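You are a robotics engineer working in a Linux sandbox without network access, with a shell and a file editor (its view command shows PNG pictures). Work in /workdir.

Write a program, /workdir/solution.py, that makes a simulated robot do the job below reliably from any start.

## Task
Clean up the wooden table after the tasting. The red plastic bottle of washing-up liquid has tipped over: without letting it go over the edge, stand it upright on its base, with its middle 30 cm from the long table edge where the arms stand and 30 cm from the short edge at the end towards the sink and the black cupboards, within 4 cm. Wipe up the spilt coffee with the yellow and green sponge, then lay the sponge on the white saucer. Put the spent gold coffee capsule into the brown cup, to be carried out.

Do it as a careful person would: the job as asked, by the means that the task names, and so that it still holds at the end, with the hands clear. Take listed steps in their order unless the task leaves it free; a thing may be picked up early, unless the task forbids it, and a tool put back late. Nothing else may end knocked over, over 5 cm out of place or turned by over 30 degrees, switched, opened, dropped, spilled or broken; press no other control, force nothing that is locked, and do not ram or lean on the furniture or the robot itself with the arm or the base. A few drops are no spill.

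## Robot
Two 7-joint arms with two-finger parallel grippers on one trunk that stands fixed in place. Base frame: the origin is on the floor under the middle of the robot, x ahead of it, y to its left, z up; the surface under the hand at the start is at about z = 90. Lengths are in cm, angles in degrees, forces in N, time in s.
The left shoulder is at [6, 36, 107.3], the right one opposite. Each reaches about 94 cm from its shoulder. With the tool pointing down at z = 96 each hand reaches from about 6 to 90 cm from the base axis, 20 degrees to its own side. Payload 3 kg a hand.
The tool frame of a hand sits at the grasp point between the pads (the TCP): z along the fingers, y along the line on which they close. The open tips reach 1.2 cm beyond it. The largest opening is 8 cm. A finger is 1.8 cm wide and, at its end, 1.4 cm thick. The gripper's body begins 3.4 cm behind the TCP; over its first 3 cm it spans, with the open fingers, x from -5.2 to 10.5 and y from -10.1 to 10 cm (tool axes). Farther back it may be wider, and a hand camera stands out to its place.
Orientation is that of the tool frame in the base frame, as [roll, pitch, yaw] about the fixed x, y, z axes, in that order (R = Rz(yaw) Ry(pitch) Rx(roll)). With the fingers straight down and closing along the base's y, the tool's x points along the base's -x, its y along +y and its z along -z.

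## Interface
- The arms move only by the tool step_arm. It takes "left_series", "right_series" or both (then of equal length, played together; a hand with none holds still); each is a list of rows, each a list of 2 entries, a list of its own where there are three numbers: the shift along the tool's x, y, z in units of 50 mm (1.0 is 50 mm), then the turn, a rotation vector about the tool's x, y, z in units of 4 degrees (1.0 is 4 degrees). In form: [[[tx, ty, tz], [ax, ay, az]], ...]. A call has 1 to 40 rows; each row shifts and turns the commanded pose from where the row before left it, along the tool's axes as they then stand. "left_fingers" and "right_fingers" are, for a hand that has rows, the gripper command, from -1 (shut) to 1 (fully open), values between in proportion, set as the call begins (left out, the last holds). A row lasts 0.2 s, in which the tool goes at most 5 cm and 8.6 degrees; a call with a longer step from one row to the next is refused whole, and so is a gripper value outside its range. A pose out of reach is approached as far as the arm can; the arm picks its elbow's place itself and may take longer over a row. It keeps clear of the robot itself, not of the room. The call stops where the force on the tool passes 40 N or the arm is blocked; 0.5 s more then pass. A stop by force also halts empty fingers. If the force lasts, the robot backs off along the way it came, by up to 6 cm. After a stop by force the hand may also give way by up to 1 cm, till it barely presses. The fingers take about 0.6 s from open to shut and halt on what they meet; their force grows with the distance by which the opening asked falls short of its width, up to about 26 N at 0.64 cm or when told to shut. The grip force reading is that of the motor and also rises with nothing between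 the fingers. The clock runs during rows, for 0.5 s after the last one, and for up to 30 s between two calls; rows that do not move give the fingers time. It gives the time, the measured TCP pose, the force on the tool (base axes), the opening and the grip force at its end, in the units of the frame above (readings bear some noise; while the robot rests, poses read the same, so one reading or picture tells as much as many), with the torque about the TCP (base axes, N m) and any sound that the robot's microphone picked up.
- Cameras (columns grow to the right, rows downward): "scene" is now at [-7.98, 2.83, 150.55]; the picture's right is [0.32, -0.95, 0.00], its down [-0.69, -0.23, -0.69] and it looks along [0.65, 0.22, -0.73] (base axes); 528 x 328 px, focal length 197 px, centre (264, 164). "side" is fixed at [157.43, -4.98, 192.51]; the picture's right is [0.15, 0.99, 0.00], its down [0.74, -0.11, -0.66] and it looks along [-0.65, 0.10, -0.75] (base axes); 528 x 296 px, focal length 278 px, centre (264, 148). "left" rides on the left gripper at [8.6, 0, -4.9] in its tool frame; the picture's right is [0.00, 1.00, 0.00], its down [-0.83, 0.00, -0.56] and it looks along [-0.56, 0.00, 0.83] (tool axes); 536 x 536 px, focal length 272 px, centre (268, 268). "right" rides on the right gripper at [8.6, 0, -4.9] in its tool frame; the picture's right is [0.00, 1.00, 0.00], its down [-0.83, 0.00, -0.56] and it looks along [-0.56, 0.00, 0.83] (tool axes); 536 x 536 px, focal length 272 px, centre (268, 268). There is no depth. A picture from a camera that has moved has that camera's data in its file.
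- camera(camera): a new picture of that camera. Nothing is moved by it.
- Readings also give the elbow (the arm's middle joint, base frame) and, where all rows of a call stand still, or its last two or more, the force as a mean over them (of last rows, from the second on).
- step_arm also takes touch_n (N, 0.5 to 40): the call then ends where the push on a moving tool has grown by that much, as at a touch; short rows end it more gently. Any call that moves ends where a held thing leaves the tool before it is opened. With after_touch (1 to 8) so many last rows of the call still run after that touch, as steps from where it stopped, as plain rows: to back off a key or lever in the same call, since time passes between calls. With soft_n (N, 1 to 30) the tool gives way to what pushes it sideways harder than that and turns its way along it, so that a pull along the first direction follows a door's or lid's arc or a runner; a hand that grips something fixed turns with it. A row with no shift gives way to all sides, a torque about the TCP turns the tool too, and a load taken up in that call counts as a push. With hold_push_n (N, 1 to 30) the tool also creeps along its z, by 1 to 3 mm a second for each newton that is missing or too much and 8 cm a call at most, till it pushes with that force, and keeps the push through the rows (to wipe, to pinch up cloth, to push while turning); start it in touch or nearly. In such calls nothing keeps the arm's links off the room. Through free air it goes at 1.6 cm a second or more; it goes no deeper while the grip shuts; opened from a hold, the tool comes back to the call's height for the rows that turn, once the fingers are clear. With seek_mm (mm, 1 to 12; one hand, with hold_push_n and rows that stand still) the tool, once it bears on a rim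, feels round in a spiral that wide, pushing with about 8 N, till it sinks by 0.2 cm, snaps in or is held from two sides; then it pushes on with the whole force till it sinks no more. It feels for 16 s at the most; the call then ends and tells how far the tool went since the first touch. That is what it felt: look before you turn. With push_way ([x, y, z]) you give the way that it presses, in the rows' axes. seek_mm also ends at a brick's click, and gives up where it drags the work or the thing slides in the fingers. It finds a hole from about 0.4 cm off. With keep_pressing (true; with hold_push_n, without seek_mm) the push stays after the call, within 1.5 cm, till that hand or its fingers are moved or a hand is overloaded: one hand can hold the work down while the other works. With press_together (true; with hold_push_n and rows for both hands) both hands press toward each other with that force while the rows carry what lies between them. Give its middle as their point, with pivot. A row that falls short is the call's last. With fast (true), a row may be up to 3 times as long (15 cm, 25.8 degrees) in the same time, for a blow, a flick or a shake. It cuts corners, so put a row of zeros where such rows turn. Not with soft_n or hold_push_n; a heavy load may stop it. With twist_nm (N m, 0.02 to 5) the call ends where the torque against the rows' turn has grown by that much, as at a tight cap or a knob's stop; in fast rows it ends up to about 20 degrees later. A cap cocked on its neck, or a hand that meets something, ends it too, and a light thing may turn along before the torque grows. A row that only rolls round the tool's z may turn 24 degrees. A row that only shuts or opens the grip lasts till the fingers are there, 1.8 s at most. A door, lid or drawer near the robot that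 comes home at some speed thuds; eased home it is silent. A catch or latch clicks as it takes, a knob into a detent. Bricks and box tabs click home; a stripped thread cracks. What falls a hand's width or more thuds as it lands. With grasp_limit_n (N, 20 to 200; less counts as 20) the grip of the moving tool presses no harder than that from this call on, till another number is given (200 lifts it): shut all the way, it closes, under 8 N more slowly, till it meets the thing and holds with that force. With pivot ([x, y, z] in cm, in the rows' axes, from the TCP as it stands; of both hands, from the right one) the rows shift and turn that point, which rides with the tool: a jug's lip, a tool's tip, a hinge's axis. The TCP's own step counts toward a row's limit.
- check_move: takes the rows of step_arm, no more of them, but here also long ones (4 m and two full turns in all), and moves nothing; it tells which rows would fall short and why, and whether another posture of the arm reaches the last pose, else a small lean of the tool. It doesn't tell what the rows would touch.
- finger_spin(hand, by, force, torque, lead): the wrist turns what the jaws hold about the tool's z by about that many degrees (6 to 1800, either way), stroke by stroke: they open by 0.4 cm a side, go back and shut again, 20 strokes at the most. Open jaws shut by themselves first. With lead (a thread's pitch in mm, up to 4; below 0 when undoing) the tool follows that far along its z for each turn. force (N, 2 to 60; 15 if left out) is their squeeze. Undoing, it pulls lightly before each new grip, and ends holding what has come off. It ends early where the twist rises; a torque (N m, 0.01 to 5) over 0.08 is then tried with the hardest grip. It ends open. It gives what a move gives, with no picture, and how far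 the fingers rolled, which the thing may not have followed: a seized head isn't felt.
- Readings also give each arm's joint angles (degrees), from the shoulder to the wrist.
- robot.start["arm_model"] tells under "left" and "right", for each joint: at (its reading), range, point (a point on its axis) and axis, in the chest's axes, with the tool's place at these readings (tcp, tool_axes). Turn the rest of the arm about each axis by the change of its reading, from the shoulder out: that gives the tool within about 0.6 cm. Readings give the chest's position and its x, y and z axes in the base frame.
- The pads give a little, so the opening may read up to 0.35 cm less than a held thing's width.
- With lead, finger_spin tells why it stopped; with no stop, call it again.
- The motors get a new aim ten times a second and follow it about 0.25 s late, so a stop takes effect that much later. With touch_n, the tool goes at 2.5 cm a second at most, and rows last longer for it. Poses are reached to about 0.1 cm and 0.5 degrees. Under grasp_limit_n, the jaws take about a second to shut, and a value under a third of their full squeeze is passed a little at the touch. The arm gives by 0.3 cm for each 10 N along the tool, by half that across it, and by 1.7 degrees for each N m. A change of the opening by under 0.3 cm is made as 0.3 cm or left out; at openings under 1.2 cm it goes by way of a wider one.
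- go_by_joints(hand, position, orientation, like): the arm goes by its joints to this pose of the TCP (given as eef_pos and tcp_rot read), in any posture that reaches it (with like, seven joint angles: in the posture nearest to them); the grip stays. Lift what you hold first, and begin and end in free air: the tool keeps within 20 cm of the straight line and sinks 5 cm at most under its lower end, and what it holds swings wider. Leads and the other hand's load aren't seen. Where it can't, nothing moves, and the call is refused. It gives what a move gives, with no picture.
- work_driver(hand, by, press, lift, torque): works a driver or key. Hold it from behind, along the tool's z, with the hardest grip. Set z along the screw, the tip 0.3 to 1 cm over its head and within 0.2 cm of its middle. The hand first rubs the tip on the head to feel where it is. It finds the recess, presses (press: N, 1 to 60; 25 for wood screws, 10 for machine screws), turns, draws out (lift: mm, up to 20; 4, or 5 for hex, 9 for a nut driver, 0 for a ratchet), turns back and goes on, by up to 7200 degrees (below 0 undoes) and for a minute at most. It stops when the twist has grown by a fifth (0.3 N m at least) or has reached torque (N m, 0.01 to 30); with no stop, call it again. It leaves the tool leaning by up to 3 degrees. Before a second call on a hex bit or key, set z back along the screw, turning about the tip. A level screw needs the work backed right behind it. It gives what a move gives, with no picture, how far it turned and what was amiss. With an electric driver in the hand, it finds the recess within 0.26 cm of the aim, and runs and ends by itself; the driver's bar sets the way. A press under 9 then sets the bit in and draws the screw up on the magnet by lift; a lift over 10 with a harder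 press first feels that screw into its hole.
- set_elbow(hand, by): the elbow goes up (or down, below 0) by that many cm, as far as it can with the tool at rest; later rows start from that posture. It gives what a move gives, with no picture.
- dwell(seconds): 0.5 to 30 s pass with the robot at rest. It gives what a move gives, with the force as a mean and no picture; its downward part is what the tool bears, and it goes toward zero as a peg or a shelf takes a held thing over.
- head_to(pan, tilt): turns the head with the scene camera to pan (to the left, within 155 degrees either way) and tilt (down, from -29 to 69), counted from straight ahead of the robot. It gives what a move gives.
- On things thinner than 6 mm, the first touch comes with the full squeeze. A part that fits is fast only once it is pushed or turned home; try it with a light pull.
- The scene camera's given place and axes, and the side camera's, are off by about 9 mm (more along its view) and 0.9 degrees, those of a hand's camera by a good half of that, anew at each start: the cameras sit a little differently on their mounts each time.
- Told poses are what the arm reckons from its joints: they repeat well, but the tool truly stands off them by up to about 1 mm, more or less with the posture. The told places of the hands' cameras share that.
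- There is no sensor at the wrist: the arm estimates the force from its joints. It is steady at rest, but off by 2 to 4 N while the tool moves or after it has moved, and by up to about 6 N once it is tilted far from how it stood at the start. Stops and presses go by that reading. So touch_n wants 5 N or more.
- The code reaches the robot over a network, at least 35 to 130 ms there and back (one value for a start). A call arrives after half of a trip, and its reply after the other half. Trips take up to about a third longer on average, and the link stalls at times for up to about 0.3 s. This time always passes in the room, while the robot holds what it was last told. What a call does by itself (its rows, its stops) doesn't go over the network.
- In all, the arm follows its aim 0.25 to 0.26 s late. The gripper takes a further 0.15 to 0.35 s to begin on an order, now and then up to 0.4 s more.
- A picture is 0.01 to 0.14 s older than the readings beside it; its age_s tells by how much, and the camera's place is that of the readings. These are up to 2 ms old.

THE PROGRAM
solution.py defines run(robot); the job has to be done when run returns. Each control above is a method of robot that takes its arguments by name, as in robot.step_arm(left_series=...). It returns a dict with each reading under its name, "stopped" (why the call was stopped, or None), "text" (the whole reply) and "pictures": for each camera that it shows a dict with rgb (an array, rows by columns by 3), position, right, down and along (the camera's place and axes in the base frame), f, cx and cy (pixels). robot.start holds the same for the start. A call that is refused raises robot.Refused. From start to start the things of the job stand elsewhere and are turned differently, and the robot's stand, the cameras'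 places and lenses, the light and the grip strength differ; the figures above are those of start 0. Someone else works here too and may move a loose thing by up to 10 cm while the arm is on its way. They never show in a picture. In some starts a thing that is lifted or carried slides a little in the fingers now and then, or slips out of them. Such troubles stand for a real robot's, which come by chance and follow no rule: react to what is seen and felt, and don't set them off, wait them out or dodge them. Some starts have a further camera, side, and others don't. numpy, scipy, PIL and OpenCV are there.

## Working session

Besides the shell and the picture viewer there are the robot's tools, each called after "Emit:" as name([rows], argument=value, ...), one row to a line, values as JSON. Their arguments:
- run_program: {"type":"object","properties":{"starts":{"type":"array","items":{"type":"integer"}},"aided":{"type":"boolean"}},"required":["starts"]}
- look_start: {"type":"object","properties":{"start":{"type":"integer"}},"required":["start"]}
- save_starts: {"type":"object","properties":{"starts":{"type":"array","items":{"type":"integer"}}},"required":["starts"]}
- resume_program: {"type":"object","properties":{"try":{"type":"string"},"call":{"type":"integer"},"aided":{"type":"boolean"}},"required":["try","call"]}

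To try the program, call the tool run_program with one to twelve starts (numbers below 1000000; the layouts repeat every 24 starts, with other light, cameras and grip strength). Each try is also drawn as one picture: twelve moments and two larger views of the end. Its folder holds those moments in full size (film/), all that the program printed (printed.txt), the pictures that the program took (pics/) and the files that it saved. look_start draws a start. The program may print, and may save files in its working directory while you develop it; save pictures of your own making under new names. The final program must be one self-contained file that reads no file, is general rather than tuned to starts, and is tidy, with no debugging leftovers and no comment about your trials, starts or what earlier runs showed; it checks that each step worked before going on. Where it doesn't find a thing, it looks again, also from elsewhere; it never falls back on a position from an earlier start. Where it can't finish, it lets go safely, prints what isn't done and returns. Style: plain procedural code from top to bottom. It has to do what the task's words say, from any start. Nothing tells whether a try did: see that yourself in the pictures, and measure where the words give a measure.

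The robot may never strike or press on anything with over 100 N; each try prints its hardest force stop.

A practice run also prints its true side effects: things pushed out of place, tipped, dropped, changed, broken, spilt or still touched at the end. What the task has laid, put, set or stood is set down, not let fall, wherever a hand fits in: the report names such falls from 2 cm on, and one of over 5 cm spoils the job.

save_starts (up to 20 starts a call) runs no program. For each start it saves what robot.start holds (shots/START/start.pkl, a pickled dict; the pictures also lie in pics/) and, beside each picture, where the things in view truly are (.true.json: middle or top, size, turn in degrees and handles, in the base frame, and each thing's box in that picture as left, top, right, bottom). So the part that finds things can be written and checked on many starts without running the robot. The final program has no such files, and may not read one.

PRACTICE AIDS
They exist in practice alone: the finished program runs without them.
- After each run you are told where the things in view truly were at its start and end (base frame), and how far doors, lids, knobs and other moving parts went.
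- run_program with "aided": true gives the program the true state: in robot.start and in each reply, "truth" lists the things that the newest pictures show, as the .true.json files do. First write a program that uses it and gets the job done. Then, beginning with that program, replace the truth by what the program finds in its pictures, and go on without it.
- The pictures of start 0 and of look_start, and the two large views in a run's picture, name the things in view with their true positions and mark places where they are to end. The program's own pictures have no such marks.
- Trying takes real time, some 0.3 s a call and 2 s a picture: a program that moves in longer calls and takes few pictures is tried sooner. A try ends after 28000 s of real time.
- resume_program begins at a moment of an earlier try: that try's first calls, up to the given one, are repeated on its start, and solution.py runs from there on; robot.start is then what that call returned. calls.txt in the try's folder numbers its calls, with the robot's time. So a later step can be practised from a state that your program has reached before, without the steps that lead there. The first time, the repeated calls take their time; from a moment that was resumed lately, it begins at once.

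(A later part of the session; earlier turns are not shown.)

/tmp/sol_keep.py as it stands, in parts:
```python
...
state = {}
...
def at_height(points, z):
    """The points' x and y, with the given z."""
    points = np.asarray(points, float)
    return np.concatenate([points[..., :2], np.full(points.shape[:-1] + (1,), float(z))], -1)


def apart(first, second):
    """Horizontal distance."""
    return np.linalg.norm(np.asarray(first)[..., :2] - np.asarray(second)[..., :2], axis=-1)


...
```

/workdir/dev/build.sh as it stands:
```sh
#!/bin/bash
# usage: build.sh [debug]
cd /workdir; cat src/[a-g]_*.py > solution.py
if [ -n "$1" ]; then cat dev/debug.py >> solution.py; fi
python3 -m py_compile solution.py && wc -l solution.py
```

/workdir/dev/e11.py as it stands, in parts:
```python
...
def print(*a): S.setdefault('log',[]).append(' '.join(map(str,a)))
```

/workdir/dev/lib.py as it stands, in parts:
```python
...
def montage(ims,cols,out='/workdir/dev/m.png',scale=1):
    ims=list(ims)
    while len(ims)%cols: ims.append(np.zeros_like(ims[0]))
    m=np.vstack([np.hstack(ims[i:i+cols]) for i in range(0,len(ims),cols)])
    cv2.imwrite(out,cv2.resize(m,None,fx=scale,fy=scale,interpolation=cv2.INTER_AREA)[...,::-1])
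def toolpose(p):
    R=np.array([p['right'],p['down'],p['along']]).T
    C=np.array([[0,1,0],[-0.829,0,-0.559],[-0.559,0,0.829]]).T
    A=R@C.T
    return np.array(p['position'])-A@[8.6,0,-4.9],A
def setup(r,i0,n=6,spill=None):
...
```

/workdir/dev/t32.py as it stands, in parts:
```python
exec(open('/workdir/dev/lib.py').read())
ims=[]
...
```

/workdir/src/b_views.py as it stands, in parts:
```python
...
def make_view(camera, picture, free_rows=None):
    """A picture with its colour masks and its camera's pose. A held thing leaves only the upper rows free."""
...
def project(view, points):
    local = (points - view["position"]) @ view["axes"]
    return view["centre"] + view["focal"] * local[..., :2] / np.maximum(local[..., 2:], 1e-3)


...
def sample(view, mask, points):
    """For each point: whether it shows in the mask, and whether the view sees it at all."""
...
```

```bash
cd /workdir && grep -vE '^      ' runs/037_start8/log.txt | head -14 | cut -c1-170; bash dev/build.sh
```

```text
  > take_stock
  < take_stock 1.3s 
[  76.9   85.7 -104.3   87.2   86.8  124.1  118.6]
1 t177 step series=9 l [ 60.2   6.6 100.9] p99 h-71 w3.6 g0.1 F[ 0.3 -1.4 -0.7]  
2 t178 step series=3 touch=10 l [ 60.2   6.5 101. ] p92 h-85 w3.6 g0.0 F[-1.1 -1.2 -0.1]  
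3 t183 step series=21 l [ 56.6   8.5 128. ] p92 h-85 w3.6 g0.0 F[-0.2 -2.1 -0.2]  
4 t186 step series=5 fingers=1.0 grasp=200 l [ 56.6   8.6 128. ] p92 h-85 w8.0 g0.2 F[-0.4 -2.  -0.6]  
5 t193 go_b  l [ 28.  62. 128.] p80 h50 w8.0 g0.2 F[ 0.9 -1.3  0.1]  
6 t196 go_b  l [ 36.   30.2 134. ] p72 h-10 w8.0 g0.0 F[ 0.3 -0.5  0.7]  
7 camera left pic 0
8 t197 go_b  l [ 54.   30.2 133.9] p56 h-7 w8.0 g0.0 F[ 1.1  0.2 -0.4]  
9 camera left pic 1
10 t200 go_b  l [ 79.8  30.2 134. ] p56 h-5 w8.0 g0.1 F[ 1.  -0.3 -1.7]  
11 camera left pic 2
1481 solution.py
```

Emit:
run_program(starts=[96,97,98,99,100,101,102,103,104,105,106,107])

```text
start 96: the program ran to its end; ended at 258 s after 129 calls; force stops 0; side effects: none; picture: runs/038_start96/film.png
truly, at the start (base frame, cm): washing-up liquid middle [49.9, 13.1, 92.5], turned -91.0 degrees; tasting table top [70.0, 22.5, 90.0], turned -90.0 degrees; sponge middle [29.1, 53.3, 91.6]; saucer middle [77.1, 35.9, 91.0], turned -175.0 degrees; coffee capsule middle [63.7, 10.3, 91.3], turned 37.0 degrees; coffee cup middle [98.1, 22.7, 92.9], turned 102.0 degrees; tamper middle [35.9, 13.0, 94.1], turned -90.0 degrees; kitchen scale tare button middle [51.4, 57.5, 91.9], slid to -0.0 (shut 0.0, open 0.2)
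truly, at the end (base frame, cm): washing-up liquid middle [50.0, -7.7, 101.2], turned 0.0 degrees; tasting table top [70.0, 22.5, 90.0], turned -90.0 degrees; sponge middle [77.1, 35.7, 92.7]; saucer middle [77.1, 35.9, 91.0], turned -175.0 degrees; coffee capsule middle [97.7, 24.0, 92.0], turned 29.0 degrees; coffee cup middle [98.1, 22.7, 92.9], turned 102.0 degrees; kitchen scale tare button middle [51.4, 57.5, 91.9], slid to -0.0 (shut 0.0, open 0.2)
truly, parts that move: kitchen scale tare button slides from 0 (shut) to 2 (open) mm: -0 at the start, -0 to -0 on the way, -0 at the end
All done.

start 97: the program ran to its end; ended at 264 s after 129 calls; force stops 0; side effects: none; picture: runs/038_start97/film.png
truly, at the start (base frame, cm): washing-up liquid middle [45.9, 6.8, 92.5], turned -91.0 degrees; tasting table top [70.0, 12.4, 90.0], turned -90.0 degrees; sponge middle [29.7, 57.1, 91.6]; saucer middle [55.2, 33.2, 91.0], turned -118.0 degrees; coffee capsule middle [62.1, 15.3, 91.3], turned -116.0 degrees; coffee cup middle [96.0, 21.3, 92.9], turned -142.0 degrees; tamper middle [31.9, 6.7, 94.1], turned -90.0 degrees; kitchen scale tare button middle [47.4, 51.2, 91.9], slid to -0.0 (shut 0.0, open 0.2)
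truly, at the end (base frame, cm): washing-up liquid middle [49.6, -17.7, 101.2], turned -9.0 degrees; tasting table top [70.0, 12.4, 90.0], turned -90.0 degrees; sponge middle [55.1, 32.9, 92.7]; saucer middle [55.2, 33.2, 91.0], turned -117.0 degrees; coffee capsule middle [95.3, 20.5, 92.0], turned -107.0 degrees; coffee cup middle [96.0, 21.3, 92.9], turned -142.0 degrees; kitchen scale tare button middle [47.4, 51.2, 91.9], slid to -0.0 (shut 0.0, open 0.2)
truly, parts that move: kitchen scale tare button slides from 0 (shut) to 2 (open) mm: -0 at the start, -0 to -0 on the way, -0 at the end
All done.

start 98: the program ran to its end; ended at 482 s after 223 calls; force stops 0; side effects: none; picture: runs/038_start98/film.png
truly, at the start (base frame, cm): washing-up liquid middle [50.9, 2.0, 92.5], turned -91.0 degrees; tasting table top [75.0, 7.5, 90.0], turned -90.0 degrees; sponge middle [34.9, 53.4, 91.6]; saucer middle [65.4, 18.9, 91.0], turned 83.0 degrees; coffee capsule middle [95.7, 21.8, 91.3], turned -72.0 degrees; coffee cup middle [91.2, 7.3, 92.9], turned -164.0 degrees; tamper middle [36.9, 1.9, 94.1], turned -90.0 degrees; kitchen scale tare button middle [52.4, 46.4, 91.9], slid to -0.0 (shut 0.0, open 0.2)
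truly, at the end (base frame, cm): washing-up liquid middle [54.9, -22.8, 101.2], turned -18.0 degrees; tasting table top [75.0, 7.5, 90.0], turned -90.0 degrees; sponge middle [65.3, 18.7, 92.7]; saucer middle [65.4, 18.9, 91.0], turned 83.0 degrees; coffee capsule middle [89.9, 6.9, 92.0], turned -92.0 degrees; coffee cup middle [91.2, 7.3, 92.9], turned -164.0 degrees
truly, parts that move: kitchen scale tare button slides from 0 (shut) to 2 (open) mm: -0 at the start, -0 to -0 on the way, -0 at the end
Looking again: the bottle is not in the hand.
Looking again: the bottle is not in the hand.
Looking again: the bottle is not in the hand.
All done.

start 99: the program ran to its end; ended at 321 s after 157 calls; force stops 0; side effects: saucer was pushed out of place; picture: runs/038_start99/film.png
truly, at the start (base frame, cm): washing-up liquid middle [52.8, 17.9, 92.5], turned -115.0 degrees; tasting table top [70.0, 32.4, 90.0], turned -90.0 degrees; sponge middle [24.9, 66.3, 91.6]; saucer middle [57.3, 22.8, 93.5], turned -3.0 degrees; coffee capsule middle [77.0, 21.8, 91.3], turned 127.0 degrees; coffee cup middle [100.6, 32.5, 92.9], turned 179.0 degrees; tamper middle [34.6, 23.0, 94.1], turned -90.0 degrees; kitchen scale tare button middle [50.0, 67.5, 91.9], slid to -0.0 (shut 0.0, open 0.2)
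truly, at the end (base frame, cm): washing-up liquid middle [49.7, 2.5, 101.2], turned 6.0 degrees; tasting table top [70.0, 32.4, 90.0], turned -90.0 degrees; sponge middle [58.0, 22.4, 93.6]; saucer middle [57.8, 22.7, 91.0], turned 4.0 degrees; coffee capsule middle [99.7, 32.0, 92.0], turned 119.0 degrees; coffee cup middle [100.6, 32.5, 92.9], turned 179.0 degrees; kitchen scale tare button middle [50.0, 67.5, 91.9], slid to -0.0 (shut 0.0, open 0.2)
truly, parts that move: kitchen scale tare button slides from 0 (shut) to 2 (open) mm: -0 at the start, -0 to -0 on the way, -0 at the end
All done.

start 100: the program ran to its end; ended at 263 s after 129 calls; force stops 0; side effects: none; picture: runs/038_start100/film.png
truly, at the start (base frame, cm): washing-up liquid middle [55.2, 3.1, 92.5], turned -91.0 degrees; tasting table top [70.0, 12.5, 90.0], turned -90.0 degrees; sponge middle [42.7, 41.2, 91.6]; saucer middle [62.8, 22.6, 91.0], turned -53.0 degrees; coffee capsule middle [71.4, 39.4, 91.3], turned -38.0 degrees; coffee cup middle [91.0, 17.8, 92.9], turned 123.0 degrees; tamper middle [41.2, 3.0, 94.1], turned -90.0 degrees; kitchen scale tare button middle [56.7, 47.5, 91.9], slid to -0.0 (shut 0.0, open 0.2)
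truly, at the end (base frame, cm): washing-up liquid middle [49.8, -17.8, 101.2], turned -10.0 degrees; tasting table top [70.0, 12.5, 90.0], turned -90.0 degrees; sponge middle [62.5, 22.5, 92.7]; saucer middle [62.8, 22.6, 91.0], turned -54.0 degrees; coffee capsule middle [90.3, 18.9, 92.0], turned -118.0 degrees; coffee cup middle [91.0, 17.8, 92.9], turned 123.0 degrees
truly, parts that move: kitchen scale tare button slides from 0 (shut) to 2 (open) mm: -0 at the start, -0 to -0 on the way, -0 at the end
All done.

start 101: the program ran to its end; ended at 270 s after 129 calls; force stops 0; side effects: none; picture: runs/038_start101/film.png
truly, at the start (base frame, cm): washing-up liquid middle [55.5, -36.9, 92.5], turned -91.0 degrees; tasting table top [70.0, -27.5, 90.0], turned -90.0 degrees; sponge middle [25.1, -3.8, 91.6]; saucer middle [65.9, -12.4, 91.0], turned -109.0 degrees; coffee capsule middle [83.9, -15.6, 91.3], turned -117.0 degrees; coffee cup middle [99.4, -19.4, 92.9], turned 156.0 degrees; tamper middle [41.5, -37.0, 94.1], turned -90.0 degrees
truly, at the end (base frame, cm): washing-up liquid middle [50.0, -57.7, 101.2], turned -61.0 degrees; tasting table top [70.0, -27.5, 90.0], turned -90.0 degrees; sponge middle [66.2, -12.5, 92.7]; saucer middle [65.9, -12.4, 91.0], turned -109.0 degrees; coffee capsule middle [98.0, -19.1, 92.0], turned -123.0 degrees; coffee cup middle [99.4, -19.4, 92.9], turned 156.0 degrees; tamper middle [41.5, -37.0, 94.1], turned -90.0 degrees
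truly, parts that move: kitchen scale tare button slides from 0 (shut) to 2 (open) mm: -0 at the start, -0 to -0 on the way, -0 at the end
All done.

start 102: the program ran to its end; ended at 365 s after 179 calls; force stops 0; side effects: none; picture: runs/038_start102/film.png
truly, at the start (base frame, cm): washing-up liquid middle [58.9, -7.1, 92.5], turned -90.0 degrees; tasting table top [70.0, 2.5, 90.0], turned -90.0 degrees; sponge middle [44.1, 38.5, 91.6]; saucer middle [56.2, 10.0, 91.0], turned -79.0 degrees; coffee capsule middle [75.7, -49.9, 91.3], turned 47.0 degrees; coffee cup middle [94.2, 6.8, 92.9], turned -108.0 degrees; tamper middle [42.8, -7.0, 94.1], turned -90.0 degrees; kitchen scale tare button middle [58.2, 37.5, 91.9], slid to -0.0 (shut 0.0, open 0.2)
truly, at the end (base frame, cm): washing-up liquid middle [49.9, -27.8, 101.2], turned -22.0 degrees; tasting table top [70.0, 2.5, 90.0], turned -90.0 degrees; sponge middle [56.2, 9.8, 92.7]; saucer middle [56.2, 10.0, 91.0], turned -79.0 degrees; coffee capsule middle [93.4, 5.9, 92.0], turned 106.0 degrees; coffee cup middle [94.0, 6.6, 92.9], turned -106.0 degrees
truly, parts that move: kitchen scale tare button slides from 0 (shut) to 2 (open) mm: -0 at the start, -0 to -0 on the way, -0 at the end
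Looking again: the capsule is no longer where it was.
All done.

start 103: the program ran to its end; ended at 269 s after 130 calls; force stops 0; side effects: none; picture: runs/038_start103/film.png
truly, at the start (base frame, cm): washing-up liquid middle [49.7, -16.9, 92.5], turned -91.0 degrees; tasting table top [70.0, -7.6, 90.0], turned -90.0 degrees; sponge middle [24.7, 34.6, 91.6]; saucer middle [64.9, 10.8, 91.0], turned 91.0 degrees; coffee capsule middle [75.8, 6.9, 91.3], turned 84.0 degrees; coffee cup middle [91.5, -4.1, 92.9], turned 22.0 degrees; kitchen scale tare button middle [51.2, 27.5, 91.9], slid to -0.0 (shut 0.0, open 0.2); tamper middle [35.7, -17.0, 94.1], turned -90.0 degrees; kitchen scale middle [59.8, 33.0, 90.9], turned -90.0 degrees; server lid middle [88.3, 23.3, 101.7], turned -86.0 degrees
truly, at the end (base frame, cm): washing-up liquid middle [49.9, -37.9, 101.2], turned -34.0 degrees; tasting table top [70.0, -7.6, 90.0], turned -90.0 degrees; sponge middle [64.9, 10.7, 92.7]; saucer middle [64.9, 10.8, 91.0], turned 91.0 degrees; coffee capsule middle [93.4, -3.8, 92.0], turned 50.0 degrees; coffee cup middle [91.5, -4.1, 92.9], turned 22.0 degrees
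truly, parts that move: kitchen scale tare button slides from 0 (shut) to 2 (open) mm: -0 at the start, -0 to -0 on the way, -0 at the end
All done.

start 104: the program ran to its end; ended at 281 s after 129 calls; force stops 0; side effects: none; picture: runs/038_start104/film.png
truly, at the start (base frame, cm): washing-up liquid middle [50.9, 1.6, 92.5], turned -91.0 degrees; tasting table top [75.0, 7.4, 90.0], turned -90.0 degrees; sponge middle [47.9, 36.2, 91.6]; saucer middle [74.5, 29.6, 91.0], turned 167.0 degrees; coffee capsule middle [68.9, 6.0, 91.3], turned 120.0 degrees; coffee cup middle [95.2, 22.0, 92.9], turned 175.0 degrees; tamper middle [36.9, 1.5, 94.1], turned -90.0 degrees; kitchen scale tare button middle [52.4, 46.0, 91.9], slid to -0.0 (shut 0.0, open 0.2); kitchen scale middle [61.0, 51.5, 90.9], turned -90.0 degrees
truly, at the end (base frame, cm): washing-up liquid middle [54.7, -22.7, 101.2], turned -17.0 degrees; tasting table top [75.0, 7.4, 90.0], turned -90.0 degrees; sponge middle [74.5, 29.5, 92.7]; saucer middle [74.5, 29.6, 91.0], turned 167.0 degrees; coffee capsule middle [94.2, 22.0, 92.0], turned 172.0 degrees; coffee cup middle [95.2, 21.9, 92.9], turned 174.0 degrees
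truly, parts that move: kitchen scale tare button slides from 0 (shut) to 2 (open) mm: -0 at the start, -0 to -0 on the way, -0 at the end
All done.

start 105: the program ran to its end; ended at 389 s after 186 calls; force stops 0; side effects: none; picture: runs/038_start105/film.png
truly, at the start (base frame, cm): washing-up liquid middle [48.9, 3.1, 92.5], turned -91.0 degrees; tasting table top [70.0, 12.4, 90.0], turned -90.0 degrees; sponge middle [38.7, 56.2, 91.6]; saucer middle [60.6, 16.6, 91.0], turned 15.0 degrees; coffee capsule middle [76.7, 39.6, 91.3], turned 177.0 degrees; coffee cup middle [99.5, 21.3, 92.9], turned -128.0 degrees; tamper middle [34.9, 3.0, 94.1], turned -90.0 degrees; kitchen scale tare button middle [50.4, 47.5, 91.9], slid to -0.0 (shut 0.0, open 0.2); kitchen scale middle [59.0, 53.0, 90.9], turned -90.0 degrees; coffee bag middle [89.2, -3.1, 99.2], turned -109.0 degrees
truly, at the end (base frame, cm): washing-up liquid middle [49.8, -17.9, 101.2], turned -12.0 degrees; tasting table top [70.0, 12.4, 90.0], turned -90.0 degrees; sponge middle [60.7, 16.6, 92.7]; saucer middle [60.6, 16.6, 91.0], turned 15.0 degrees; coffee capsule middle [97.8, 21.4, 92.1], turned 98.0 degrees; coffee cup middle [99.5, 21.3, 92.9], turned -128.0 degrees; kitchen scale tare button middle [50.4, 47.5, 91.9], slid to -0.0 (shut 0.0, open 0.2)
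truly, parts that move: kitchen scale tare button slides from 0 (shut) to 2 (open) mm: -0 at the start, -0 to -0 on the way, -0 at the end
Looking again: the bottle is not in the hand.
Looking again: the capsule is not in the hand.
All done.

start 106: the program ran to its end; ended at 279 s after 129 calls; force stops 0; side effects: none; picture: runs/038_start106/film.png
truly, at the start (base frame, cm): washing-up liquid middle [53.6, 3.1, 92.5], turned -91.0 degrees; tasting table top [70.0, 12.4, 90.0], turned -90.0 degrees; sponge middle [39.3, 36.6, 91.6]; saucer middle [59.9, 32.9, 91.0], turned 111.0 degrees; coffee capsule middle [78.4, 22.7, 91.3], turned 15.0 degrees; coffee cup middle [99.0, 15.6, 92.9], turned -157.0 degrees; kitchen scale tare button middle [55.1, 47.5, 91.9], slid to -0.0 (shut 0.0, open 0.2); tamper middle [39.6, 3.0, 94.1], turned -90.0 degrees; kitchen scale middle [63.7, 53.0, 90.9], turned -90.0 degrees; coffee bag middle [89.2, -3.1, 99.2], turned -109.0 degrees
truly, at the end (base frame, cm): washing-up liquid middle [50.1, -17.7, 101.2], turned -10.0 degrees; tasting table top [70.0, 12.4, 90.0], turned -90.0 degrees; sponge middle [60.0, 32.6, 92.7]; saucer middle [59.9, 32.8, 91.0], turned 112.0 degrees; coffee capsule middle [97.6, 15.1, 92.0], turned 6.0 degrees; coffee cup middle [99.0, 15.6, 92.9], turned -157.0 degrees
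truly, parts that move: kitchen scale tare button slides from 0 (shut) to 2 (open) mm: -0 at the start, -0 to -0 on the way, -0 at the end
All done.

start 107: the program ran to its end; ended at 338 s after 159 calls; force stops 0; side effects: none; picture: runs/038_start107/film.png
truly, at the start (base frame, cm): washing-up liquid middle [57.3, 0.2, 92.5], turned -106.0 degrees; tasting table top [80.0, 7.4, 90.0], turned -90.0 degrees; sponge middle [44.0, 61.5, 91.6]; saucer middle [68.7, 8.3, 91.0], turned 156.0 degrees; coffee capsule middle [89.5, -7.4, 91.3], turned 61.0 degrees; coffee cup middle [96.8, 9.2, 92.9], turned -157.0 degrees; tamper middle [42.0, 1.2, 94.1], turned -90.0 degrees
truly, at the end (base frame, cm): washing-up liquid middle [59.7, -22.8, 101.2], turned -19.0 degrees; tasting table top [80.0, 7.4, 90.0], turned -90.0 degrees; sponge middle [68.8, 8.2, 92.7]; saucer middle [68.7, 8.3, 91.0], turned 156.0 degrees; coffee capsule middle [95.8, 8.8, 92.0], turned 98.0 degrees; coffee cup middle [96.8, 9.2, 92.9], turned -157.0 degrees
truly, parts that move: kitchen scale tare button slides from 0 (shut) to 2 (open) mm: -0 at the start, -0 to -0 on the way, -0 at the end
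All done.
```

```bash
cd /workdir; ls runs/038_start96 runs/038_start96/film; ls runs/038_start96/pics | tail -8; python3 -c "
from PIL import Image;print(Image.open('runs/038_start96/film.png').size)"
```

```text
runs/038_start96:
calls.txt
film
film.png
pics
printed.txt
solution.py

runs/038_start96/film:
00_0s.png
01_21s.png
02_38s.png
03_50s.png
04_74s.png
05_94s.png
06_112s.png
07_134s.png
08_164s.png
09_183s.png
10_221s.png
11_258s.png
150_left.json
150_left.png
154_right.json
154_right.png
156_right.json
156_right.png
158_right.json
158_right.png
(1280, 1000)
```

View /workdir/runs/038_start99/film.png

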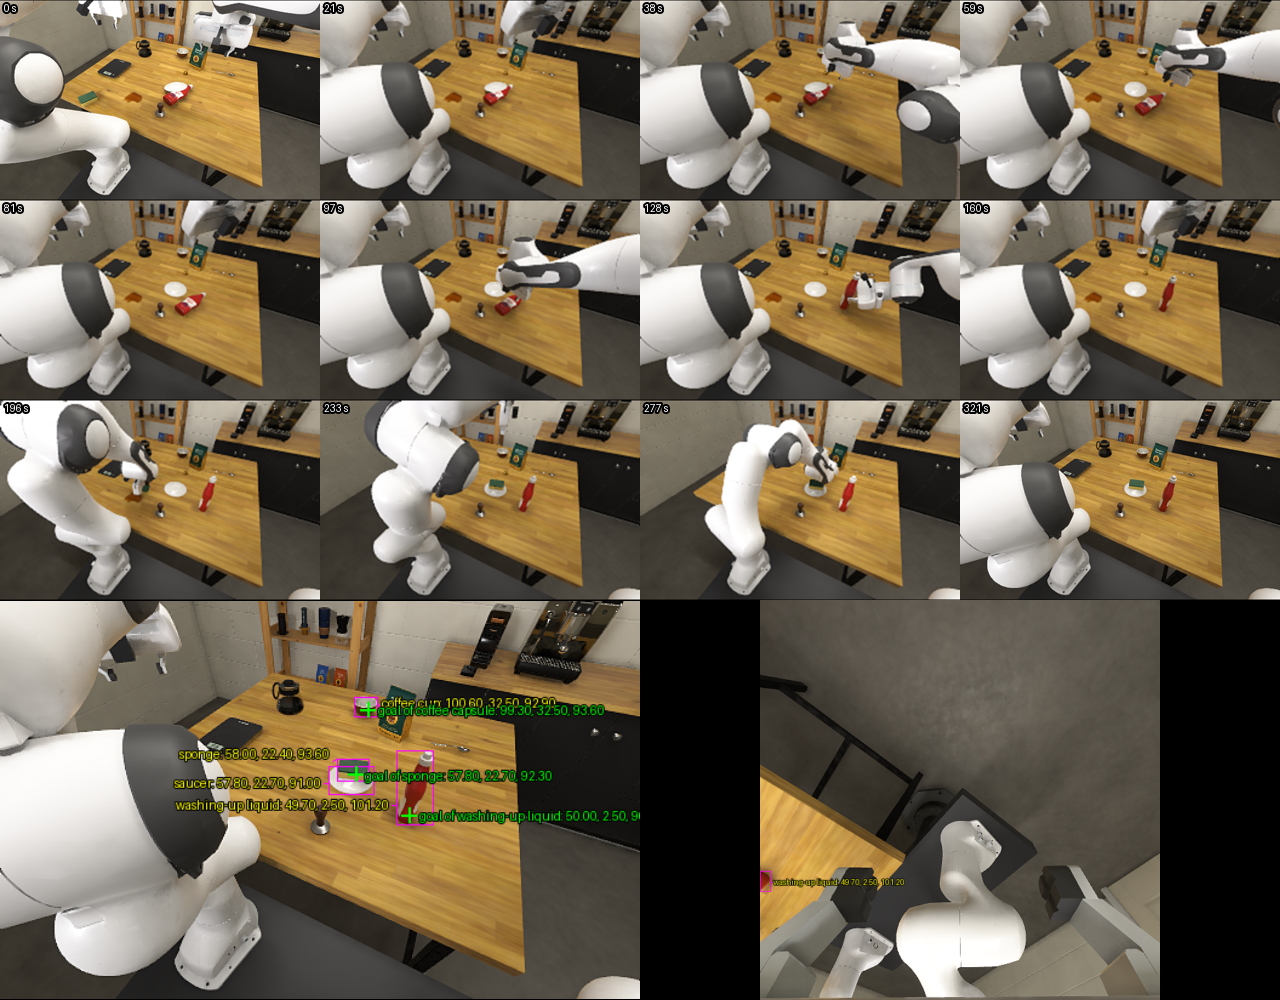

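```bash
cd /workdir && cat runs/038_start96/pics/158_right.json | head -c 600; echo; cat > dev/top.py <<'EOF'
# top.py RUN : top-down before/after from the program's own survey pictures
exec(open('/workdir/dev/lib.py').read())
import json,os
state.update(mounts={},load=None)
def load(f):
    j=json.load(open(f[:-4]+'.json')); j['rgb']=cv2.imread(f)[...,::-1].copy(); return j
def top(files):
    V=[make_view(f.split('_')[-1][:-4],load(f)) for f in files]
    yc=np.mean([v['position'][1] for v in V])
    pts=np.stack(np.meshgrid(np.arange(108,18,-0.4),np.arange(yc+58,yc-42,-0.4),indexing='ij'),-1); pts=at_height(pts,90.5)
    best=np.full(pts.shape[:2],1e9); im=np.zeros(pts.shape[:2]+(3,),np.uint8)
    for v in V:
        _,seen=sample(v,v['wood'],pts); d=np.where(seen,apart(pts,v['position']),1e9)
        w=cv2.remap(v['rgb'],np.clip(project(v,pts),-9,999).astype(np.float32),None,cv2.INTER_LINEAR)
        im[d<best]=w[d<best]; best=np.minimum(best,d)
    return im
ims=[]
for d in sorted(glob.glob('/workdir/runs/%s_start*'%sys.argv[1]),key=lambda s:int(s.split('start')[1])):
    F=sorted(f for f in glob.glob(d+'/pics/*.png') if not os.path.basename(f).startswith('000') and ('left' in f or 'right' in f))
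    a,b=top(F[:6]),top(F[-6:]); cv2.putText(a,d.split('start')[1],(3,16),0,0.55,(255,255,255),2); ims+=[a,b]
montage(ims,6)
EOF
python3 dev/top.py 038
```

```text
{"position": [74.75, 1.49, 142.85], "right": [0.4809, -0.8768, 0.0031], "down": [-0.8768, -0.4809, 0.0019], "along": [-0.0002, -0.0037, -1.0], "f": 272.5, "cx": 268.0, "cy": 268.0, "age_s": 0.017}
```

View /workdir/dev/m.png

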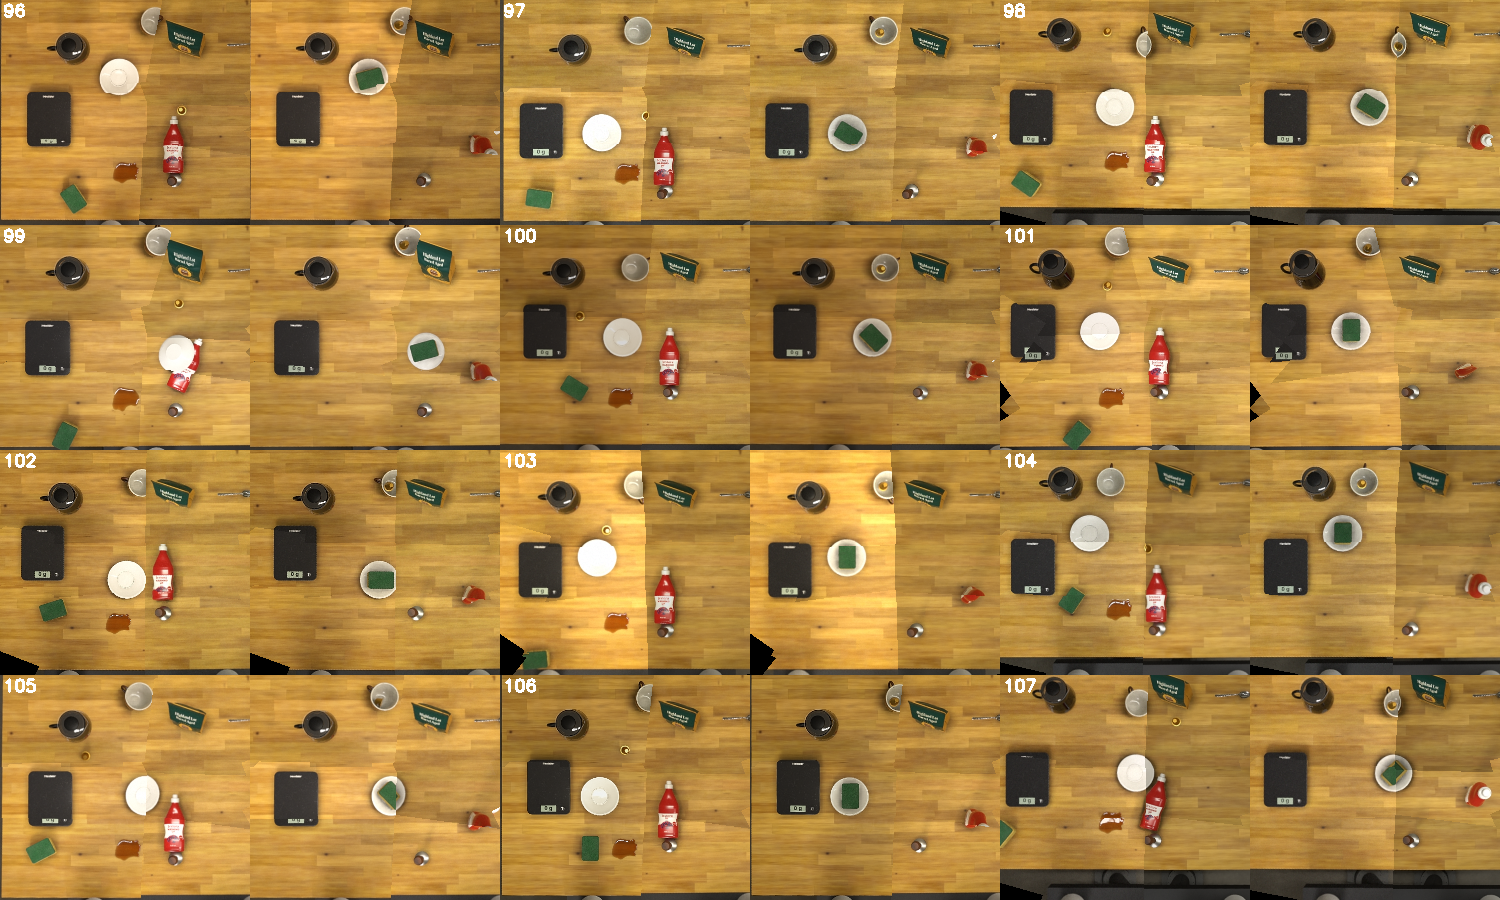

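Emit:
run_program(starts=[108,109,110,111,112,113,114,115,116,117,118,119])

```text
start 108: the program ran to its end; ended at 276 s after 130 calls; force stops 0; side effects: saucer was pushed out of place; picture: runs/039_start108/film.png
truly, at the start (base frame, cm): washing-up liquid middle [47.9, 11.0, 92.5], turned -86.0 degrees; tasting table top [70.0, 12.5, 90.0], turned -90.0 degrees; sponge middle [34.0, 67.0, 91.6]; saucer middle [57.6, 8.5, 92.1], turned -117.0 degrees; coffee capsule middle [71.4, 43.9, 91.3], turned -136.0 degrees; coffee cup middle [96.5, 26.3, 92.9], turned -20.0 degrees; kitchen scale tare button middle [47.4, 54.7, 91.9], slid to -0.0 (shut 0.0, open 0.2); tamper middle [32.0, 10.2, 94.1], turned -90.0 degrees; kitchen scale middle [56.0, 60.2, 90.9], turned -90.0 degrees; coffee bag middle [89.2, -3.1, 99.2], turned -109.0 degrees
truly, at the end (base frame, cm): washing-up liquid middle [49.8, -17.7, 101.2], turned -10.0 degrees; tasting table top [70.0, 12.5, 90.0], turned -90.0 degrees; sponge middle [58.3, 7.9, 92.7]; saucer middle [58.1, 8.1, 91.0], turned -119.0 degrees; coffee capsule middle [97.4, 25.8, 92.0], turned -124.0 degrees; coffee cup middle [96.5, 26.3, 92.9], turned -20.0 degrees; kitchen scale tare button middle [47.4, 54.7, 91.9], slid to -0.0 (shut 0.0, open 0.2)
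truly, parts that move: kitchen scale tare button slides from 0 (shut) to 2 (open) mm: -0 at the start, -0 to -0 on the way, -0 at the end
All done.

start 109: the program ran to its end; ended at 266 s after 129 calls; force stops 0; side effects: none; picture: runs/039_start109/film.png
truly, at the start (base frame, cm): washing-up liquid middle [49.1, 3.1, 92.5], turned -91.0 degrees; tasting table top [70.0, 12.5, 90.0], turned -90.0 degrees; sponge middle [28.7, 24.1, 91.6]; saucer middle [60.0, 12.3, 91.0], turned -55.0 degrees; coffee capsule middle [70.0, -2.4, 91.3], turned 42.0 degrees; coffee cup middle [83.5, 19.1, 92.9], turned 10.0 degrees; kitchen scale tare button middle [50.6, 47.5, 91.9], slid to -0.0 (shut 0.0, open 0.2); tamper middle [35.1, 3.0, 94.1], turned -90.0 degrees; kitchen scale middle [59.2, 53.0, 90.9], turned -90.0 degrees
truly, at the end (base frame, cm): washing-up liquid middle [49.8, -17.9, 101.2], turned -10.0 degrees; tasting table top [70.0, 12.5, 90.0], turned -90.0 degrees; sponge middle [60.0, 12.3, 92.7]; saucer middle [60.0, 12.3, 91.0], turned -55.0 degrees; coffee capsule middle [85.1, 19.2, 92.0], turned 64.0 degrees; coffee cup middle [83.5, 19.1, 92.9], turned 10.0 degrees; kitchen scale tare button middle [50.6, 47.5, 91.9], slid to -0.0 (shut 0.0, open 0.2)
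truly, parts that move: kitchen scale tare button slides from 0 (shut) to 2 (open) mm: -0 at the start, -0 to -0 on the way, -0 at the end
All done.

start 110: the program ran to its end; ended at 335 s after 157 calls; force stops 0; side effects: saucer was pushed out of place; picture: runs/039_start110/film.png
truly, at the start (base frame, cm): washing-up liquid middle [53.6, -9.1, 92.5], turned -96.0 degrees; tasting table top [70.0, 2.4, 90.0], turned -90.0 degrees; sponge middle [45.3, 27.1, 91.6]; saucer middle [55.7, -3.2, 93.6], turned 138.0 degrees; coffee capsule middle [83.1, -0.2, 91.3], turned -146.0 degrees; coffee cup middle [95.5, 10.9, 92.9], turned -165.0 degrees; tamper middle [38.8, -7.0, 94.1], turned -90.0 degrees
truly, at the end (base frame, cm): washing-up liquid middle [49.6, -28.0, 101.2], turned -16.0 degrees; tasting table top [70.0, 2.4, 90.0], turned -90.0 degrees; sponge middle [56.7, -3.5, 93.6]; saucer middle [56.5, -3.4, 91.0], turned 146.0 degrees; coffee capsule middle [93.7, 10.6, 92.0], turned -150.0 degrees; coffee cup middle [95.4, 10.9, 92.9], turned -165.0 degrees
truly, parts that move: kitchen scale tare button slides from 0 (shut) to 2 (open) mm: -0 at the start, -0 to -0 on the way, -0 at the end
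All done.

start 111: the program ran to its end; ended at 267 s after 129 calls; force stops 0; side effects: none; picture: runs/039_start111/film.png
truly, at the start (base frame, cm): washing-up liquid middle [45.9, -10.3, 92.5], turned -91.0 degrees; tasting table top [70.0, -7.5, 90.0], turned -90.0 degrees; sponge middle [32.9, 21.1, 91.6]; saucer middle [58.7, 4.1, 91.0], turned -115.0 degrees; coffee capsule middle [79.1, -4.1, 91.3], turned -154.0 degrees; coffee cup middle [92.7, -2.4, 92.9], turned 27.0 degrees; server lid middle [88.3, 23.3, 101.7], turned -86.0 degrees; kitchen scale tare button middle [47.4, 34.1, 91.9], slid to -0.0 (shut 0.0, open 0.2); kitchen scale middle [56.0, 39.6, 90.9], turned -90.0 degrees
truly, at the end (base frame, cm): washing-up liquid middle [49.8, -38.0, 101.2], turned -35.0 degrees; tasting table top [70.0, -7.5, 90.0], turned -90.0 degrees; sponge middle [58.4, 4.2, 92.7]; saucer middle [58.6, 4.2, 91.0], turned -115.0 degrees; coffee capsule middle [94.3, -1.3, 92.0], turned -158.0 degrees; coffee cup middle [92.7, -2.4, 92.9], turned 27.0 degrees
truly, parts that move: kitchen scale tare button slides from 0 (shut) to 2 (open) mm: -0 at the start, -0 to -0 on the way, -0 at the end
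All done.

start 112: the program ran to its end; ended at 270 s after 129 calls; force stops 0; side effects: none; picture: runs/039_start112/film.png
truly, at the start (base frame, cm): washing-up liquid middle [55.9, -3.7, 92.5], turned -91.0 degrees; tasting table top [80.0, 2.4, 90.0], turned -90.0 degrees; sponge middle [36.5, 23.7, 91.6]; saucer middle [69.2, 24.7, 91.0], turned 122.0 degrees; coffee capsule middle [58.1, 10.3, 91.3], turned -12.0 degrees; coffee cup middle [91.5, 7.3, 92.9], turned -102.0 degrees; tamper middle [41.9, -3.8, 94.1], turned -90.0 degrees; kitchen scale tare button middle [57.4, 40.7, 91.9], slid to -0.0 (shut 0.0, open 0.2)
truly, at the end (base frame, cm): washing-up liquid middle [59.8, -27.7, 101.2], turned -23.0 degrees; tasting table top [80.0, 2.4, 90.0], turned -90.0 degrees; sponge middle [69.1, 24.7, 92.7]; saucer middle [69.2, 24.7, 91.0], turned 122.0 degrees; coffee capsule middle [92.1, 6.4, 92.0], turned -24.0 degrees; coffee cup middle [91.5, 7.3, 92.9], turned -102.0 degrees
truly, parts that move: kitchen scale tare button slides from 0 (shut) to 2 (open) mm: -0 at the start, -0 to -0 on the way, -0 at the end
All done.

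start 113: the program ran to its end; ended at 277 s after 130 calls; force stops 0; side effects: none; picture: runs/039_start113/film.png
truly, at the start (base frame, cm): washing-up liquid middle [46.6, -1.7, 93.5], turned -90.0 degrees; tasting table top [70.0, 2.4, 90.0], turned -90.0 degrees; sponge middle [30.9, 53.1, 91.6]; saucer middle [52.5, -1.9, 91.7], turned -153.0 degrees; coffee capsule middle [76.7, 13.9, 91.3], turned -147.0 degrees; coffee cup middle [94.5, 7.9, 92.9], turned 132.0 degrees; tamper middle [32.0, -1.7, 94.1], turned -90.0 degrees; kitchen scale tare button middle [47.4, 42.8, 91.9], slid to -0.0 (shut 0.0, open 0.2); kitchen scale middle [56.0, 48.3, 90.9], turned -90.0 degrees
truly, at the end (base frame, cm): washing-up liquid middle [49.8, -28.0, 101.2], turned -22.0 degrees; tasting table top [70.0, 2.4, 90.0], turned -90.0 degrees; sponge middle [52.7, -1.9, 92.7]; saucer middle [52.8, -2.0, 91.0], turned -154.0 degrees; coffee capsule middle [93.4, 9.1, 92.0], turned -148.0 degrees; coffee cup middle [94.3, 7.8, 92.9], turned 130.0 degrees
truly, parts that move: kitchen scale tare button slides from 0 (shut) to 2 (open) mm: -0 at the start, -0 to -0 on the way, -0 at the end
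All done.

start 114: the program ran to its end; ended at 260 s after 129 calls; force stops 0; side effects: none; picture: runs/039_start114/film.png
truly, at the start (base frame, cm): washing-up liquid middle [56.3, -36.9, 92.5], turned -91.0 degrees; tasting table top [70.0, -27.5, 90.0], turned -90.0 degrees; sponge middle [29.7, -4.5, 91.6]; saucer middle [63.0, -18.6, 91.0], turned -3.0 degrees; coffee capsule middle [89.2, -11.6, 91.3], turned -138.0 degrees; coffee cup middle [99.1, -28.8, 92.9], turned -94.0 degrees; kitchen scale tare button middle [57.8, 7.5, 91.9], slid to -0.0 (shut 0.0, open 0.2); tamper middle [42.3, -37.0, 94.1], turned -90.0 degrees; kitchen scale middle [66.4, 13.0, 90.9], turned -90.0 degrees; server lid middle [88.3, 3.3, 101.7], turned -86.0 degrees
truly, at the end (base frame, cm): washing-up liquid middle [49.7, -58.2, 101.2], turned -63.0 degrees; tasting table top [70.0, -27.5, 90.0], turned -90.0 degrees; sponge middle [62.8, -18.7, 92.7]; saucer middle [62.9, -18.6, 91.0], turned -3.0 degrees; coffee capsule middle [99.6, -30.5, 92.0], turned 155.0 degrees; coffee cup middle [99.1, -28.8, 92.9], turned -94.0 degrees
truly, parts that move: kitchen scale tare button slides from 0 (shut) to 2 (open) mm: -0 at the start, -0 to -0 on the way, -0 at the end
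All done.

start 115: the program ran to its end; ended at 333 s after 158 calls; force stops 0; side effects: saucer was pushed out of place; picture: runs/039_start115/film.png
truly, at the start (base frame, cm): washing-up liquid middle [46.6, 2.9, 92.5], turned -108.0 degrees; tasting table top [70.0, 7.4, 90.0], turned -90.0 degrees; sponge middle [34.1, 30.9, 91.6]; saucer middle [55.2, 5.7, 93.5], turned -44.0 degrees; coffee capsule middle [51.0, 30.1, 91.3], turned 27.0 degrees; coffee cup middle [94.8, 24.4, 92.9], turned 10.0 degrees; tamper middle [32.0, 4.4, 94.1], turned -90.0 degrees; kitchen scale tare button middle [47.4, 48.9, 91.9], slid to -0.0 (shut 0.0, open 0.2)
truly, at the end (base frame, cm): washing-up liquid middle [50.0, -23.4, 101.2], turned -8.0 degrees; tasting table top [70.0, 7.4, 90.0], turned -90.0 degrees; sponge middle [56.6, 4.0, 93.6]; saucer middle [56.5, 4.5, 91.0], turned -28.0 degrees; coffee capsule middle [96.5, 24.8, 92.0], turned 70.0 degrees; coffee cup middle [94.8, 24.3, 92.9], turned 9.0 degrees; kitchen scale tare button middle [47.4, 48.9, 91.9], slid to -0.0 (shut 0.0, open 0.2)
truly, parts that move: kitchen scale tare button slides from 0 (shut) to 2 (open) mm: -0 at the start, -0 to -0 on the way, -0 at the end
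All done.

start 116: the program ran to its end; ended at 266 s after 129 calls; force stops 0; side effects: none; picture: runs/039_start116/film.png
truly, at the start (base frame, cm): washing-up liquid middle [55.3, -6.9, 92.5], turned -91.0 degrees; tasting table top [70.0, 2.5, 90.0], turned -90.0 degrees; sponge middle [34.6, 40.4, 91.6]; saucer middle [52.7, 25.4, 91.0], turned -90.0 degrees; coffee capsule middle [60.1, -1.9, 91.3], turned -13.0 degrees; coffee cup middle [94.3, 14.9, 92.9], turned 100.0 degrees; tamper middle [41.3, -7.0, 94.1], turned -90.0 degrees; kitchen scale tare button middle [56.8, 37.5, 91.9], slid to -0.0 (shut 0.0, open 0.2); kitchen scale middle [65.4, 43.0, 90.9], turned -90.0 degrees; coffee bag middle [89.2, -13.1, 99.2], turned -109.0 degrees; server lid middle [88.3, 33.3, 101.7], turned -86.0 degrees
truly, at the end (base frame, cm): washing-up liquid middle [49.8, -27.6, 101.2], turned -22.0 degrees; tasting table top [70.0, 2.5, 90.0], turned -90.0 degrees; sponge middle [52.8, 25.1, 92.7]; saucer middle [52.7, 25.4, 91.0], turned -90.0 degrees; coffee capsule middle [94.9, 16.7, 92.0], turned 46.0 degrees; coffee cup middle [94.3, 14.9, 92.9], turned 100.0 degrees
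truly, parts that move: kitchen scale tare button slides from 0 (shut) to 2 (open) mm: -0 at the start, -0 to -0 on the way, -0 at the end
All done.

start 117: the program ran to its end; ended at 270 s after 129 calls; force stops 0; side effects: none; picture: runs/039_start117/film.png
truly, at the start (base frame, cm): washing-up liquid middle [59.4, 3.1, 92.5], turned -91.0 degrees; tasting table top [75.0, 12.4, 90.0], turned -90.0 degrees; sponge middle [36.4, 36.6, 91.6]; saucer middle [66.3, 20.1, 91.0], turned -22.0 degrees; coffee capsule middle [76.7, 4.7, 91.3], turned -26.0 degrees; coffee cup middle [95.2, 26.9, 92.9], turned 179.0 degrees; kitchen scale tare button middle [60.9, 47.5, 91.9], slid to -0.0 (shut 0.0, open 0.2); tamper middle [45.4, 3.0, 94.1], turned -90.0 degrees; kitchen scale middle [69.5, 53.0, 90.9], turned -90.0 degrees
truly, at the end (base frame, cm): washing-up liquid middle [54.9, -17.7, 101.2], turned -11.0 degrees; tasting table top [75.0, 12.4, 90.0], turned -90.0 degrees; sponge middle [66.2, 19.8, 92.7]; saucer middle [66.3, 20.1, 91.0], turned -22.0 degrees; coffee capsule middle [93.5, 26.7, 92.0], turned 28.0 degrees; coffee cup middle [95.2, 26.8, 92.9], turned 179.0 degrees
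truly, parts that move: kitchen scale tare button slides from 0 (shut) to 2 (open) mm: -0 at the start, -0 to -0 on the way, -0 at the end
All done.

start 118: the program ran to its end; ended at 264 s after 128 calls; force stops 0; side effects: none; picture: runs/039_start118/film.png
truly, at the start (base frame, cm): washing-up liquid middle [55.9, -6.9, 92.5], turned -91.0 degrees; tasting table top [70.0, 2.4, 90.0], turned -90.0 degrees; sponge middle [44.2, 52.4, 91.6]; saucer middle [55.9, 11.7, 91.0], turned -28.0 degrees; coffee capsule middle [74.5, -12.4, 91.3], turned 116.0 degrees; coffee cup middle [92.3, 10.1, 92.9], turned 6.0 degrees; tamper middle [41.9, -7.0, 94.1], turned -90.0 degrees; kitchen scale tare button middle [57.4, 37.5, 91.9], slid to -0.0 (shut 0.0, open 0.2); kitchen scale middle [66.0, 43.0, 90.9], turned -90.0 degrees; coffee bag middle [89.2, -13.1, 99.2], turned -109.0 degrees
truly, at the end (base frame, cm): washing-up liquid middle [49.8, -27.9, 101.2], turned -21.0 degrees; tasting table top [70.0, 2.4, 90.0], turned -90.0 degrees; sponge middle [55.5, 11.6, 92.7]; saucer middle [55.9, 11.7, 91.0], turned -28.0 degrees; coffee capsule middle [93.0, 10.4, 92.0], turned 147.0 degrees; coffee cup middle [92.3, 10.1, 92.9], turned 6.0 degrees
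truly, parts that move: kitchen scale tare button slides from 0 (shut) to 2 (open) mm: -0 at the start, -0 to -0 on the way, -0 at the end
All done.

start 119: the program ran to its end; ended at 271 s after 129 calls; force stops 0; side effects: none; picture: runs/039_start119/film.png
truly, at the start (base frame, cm): washing-up liquid middle [50.0, 13.1, 92.5], turned -91.0 degrees; tasting table top [70.0, 22.4, 90.0], turned -90.0 degrees; sponge middle [35.3, 72.0, 91.6]; saucer middle [64.8, 43.6, 91.0], turned 170.0 degrees; coffee capsule middle [65.4, 14.2, 91.3], turned -23.0 degrees; coffee cup middle [100.3, 29.7, 92.9], turned 116.0 degrees; kitchen scale tare button middle [51.5, 57.5, 91.9], slid to -0.0 (shut 0.0, open 0.2); kitchen scale middle [60.1, 63.0, 90.9], turned -90.0 degrees; tamper middle [36.0, 13.0, 94.1], turned -90.0 degrees
truly, at the end (base frame, cm): washing-up liquid middle [49.7, -7.9, 101.2], turned 0.0 degrees; tasting table top [70.0, 22.4, 90.0], turned -90.0 degrees; sponge middle [64.8, 43.6, 92.7]; saucer middle [64.8, 43.6, 91.0], turned 170.0 degrees; coffee capsule middle [99.5, 30.7, 92.0], turned -8.0 degrees; coffee cup middle [100.3, 29.7, 92.9], turned 117.0 degrees; kitchen scale tare button middle [51.5, 57.5, 91.9], slid to -0.0 (shut 0.0, open 0.2)
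truly, parts that move: kitchen scale tare button slides from 0 (shut) to 2 (open) mm: -0 at the start, -0 to -0 on the way, -0 at the end
All done.
```

```bash
cd /workdir; python3 dev/top.py 039; python3 - <<'EOF'
import json,glob
for s in (3,12,14,17,19):
    f=sorted(glob.glob(f'/workdir/shots/{s}/**/*.true.json',recursive=True))
    for g in f:
        t=json.load(open(g)); t=t['things'] if isinstance(t,dict) else t
        x=[a for a in t if a['name']=='saucer']
        if x: print(s,{k:v for k,v in x[0].items() if k!='box'}); break
EOF
for d in runs/*_start{3,12,14,17,19}; do echo $d $(wc -l < $d/solution.py) $(tail -1 $d/calls.txt); done
```

```text
3 {'name': 'saucer', 'centre': [57.3, 22.8, 93.5], 'size': [15.0, 14.8, 2.0], 'yaw': -3.0, 'tilt': 160, 'foot_top_z': [88.9, 98.0]}
12 {'name': 'saucer', 'centre': [57.6, 8.5, 92.1], 'size': [15.0, 14.8, 2.0], 'yaw': -117.0, 'tilt': 22, 'foot_top_z': [88.4, 95.8]}
14 {'name': 'saucer', 'centre': [55.7, -3.2, 93.6], 'size': [15.0, 14.8, 2.0], 'yaw': 138.0, 'tilt': 159, 'foot_top_z': [89.2, 97.9]}
17 {'name': 'saucer', 'centre': [52.5, -1.9, 91.7], 'size': [15.0, 14.8, 2.0], 'yaw': -153.0, 'tilt': 14, 'foot_top_z': [88.2, 95.3]}
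19 {'name': 'saucer', 'centre': [55.2, 5.7, 93.5], 'size': [15.0, 14.8, 2.0], 'yaw': -44.0, 'tilt': 160, 'foot_top_z': [89.6, 97.4]}
runs/008_start3 108 18 25.8 s camera
runs/018_start3 131 25 51.6 s camera
runs/023_start3 1498 152 309.4 s go_by_joints
runs/011_start12 104 1 3.6 s dwell
runs/015_start12 108 19 32.8 s camera
runs/016_start12 60 12 19.1 s step_arm
runs/017_start12 60 14 20.7 s step_arm
runs/023_start12 1498 128 263.4 s go_by_joints
runs/024_start12 1507 125 260.6 s go_by_joints
runs/008_start14 108 18 30.3 s camera
runs/010_start14
runs/011_start14 104 1 3.6 s dwell
runs/012_start14 2 14 25.9 s dwell
runs/023_start14 1498 478 996.3 s go_by_joints
runs/024_start14 1507 151 329.1 s go_by_joints
runs/015_start17 108 19 32.9 s camera
runs/020_start17 131 25 56.1 s camera
runs/023_start17 1498 123 259.9 s go_by_joints
runs/030_start17 1525 50 106.3 s go_by_joints
runs/032_start17 1539 54 114.1 s go_by_joints
runs/008_start19 108 18 29.8 s camera
runs/013_start19 2 12 21.0 s dwell
runs/014_start19 2 14 24.7 s dwell
runs/020_start19 131 25 56.5 s camera
runs/023_start19 1498 198 417.6 s go_by_jointsbash: runs/010_start14/solution.py: No such file or directory
tail: cannot open 'runs/010_start14/calls.txt' for reading: No such file or directory
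```

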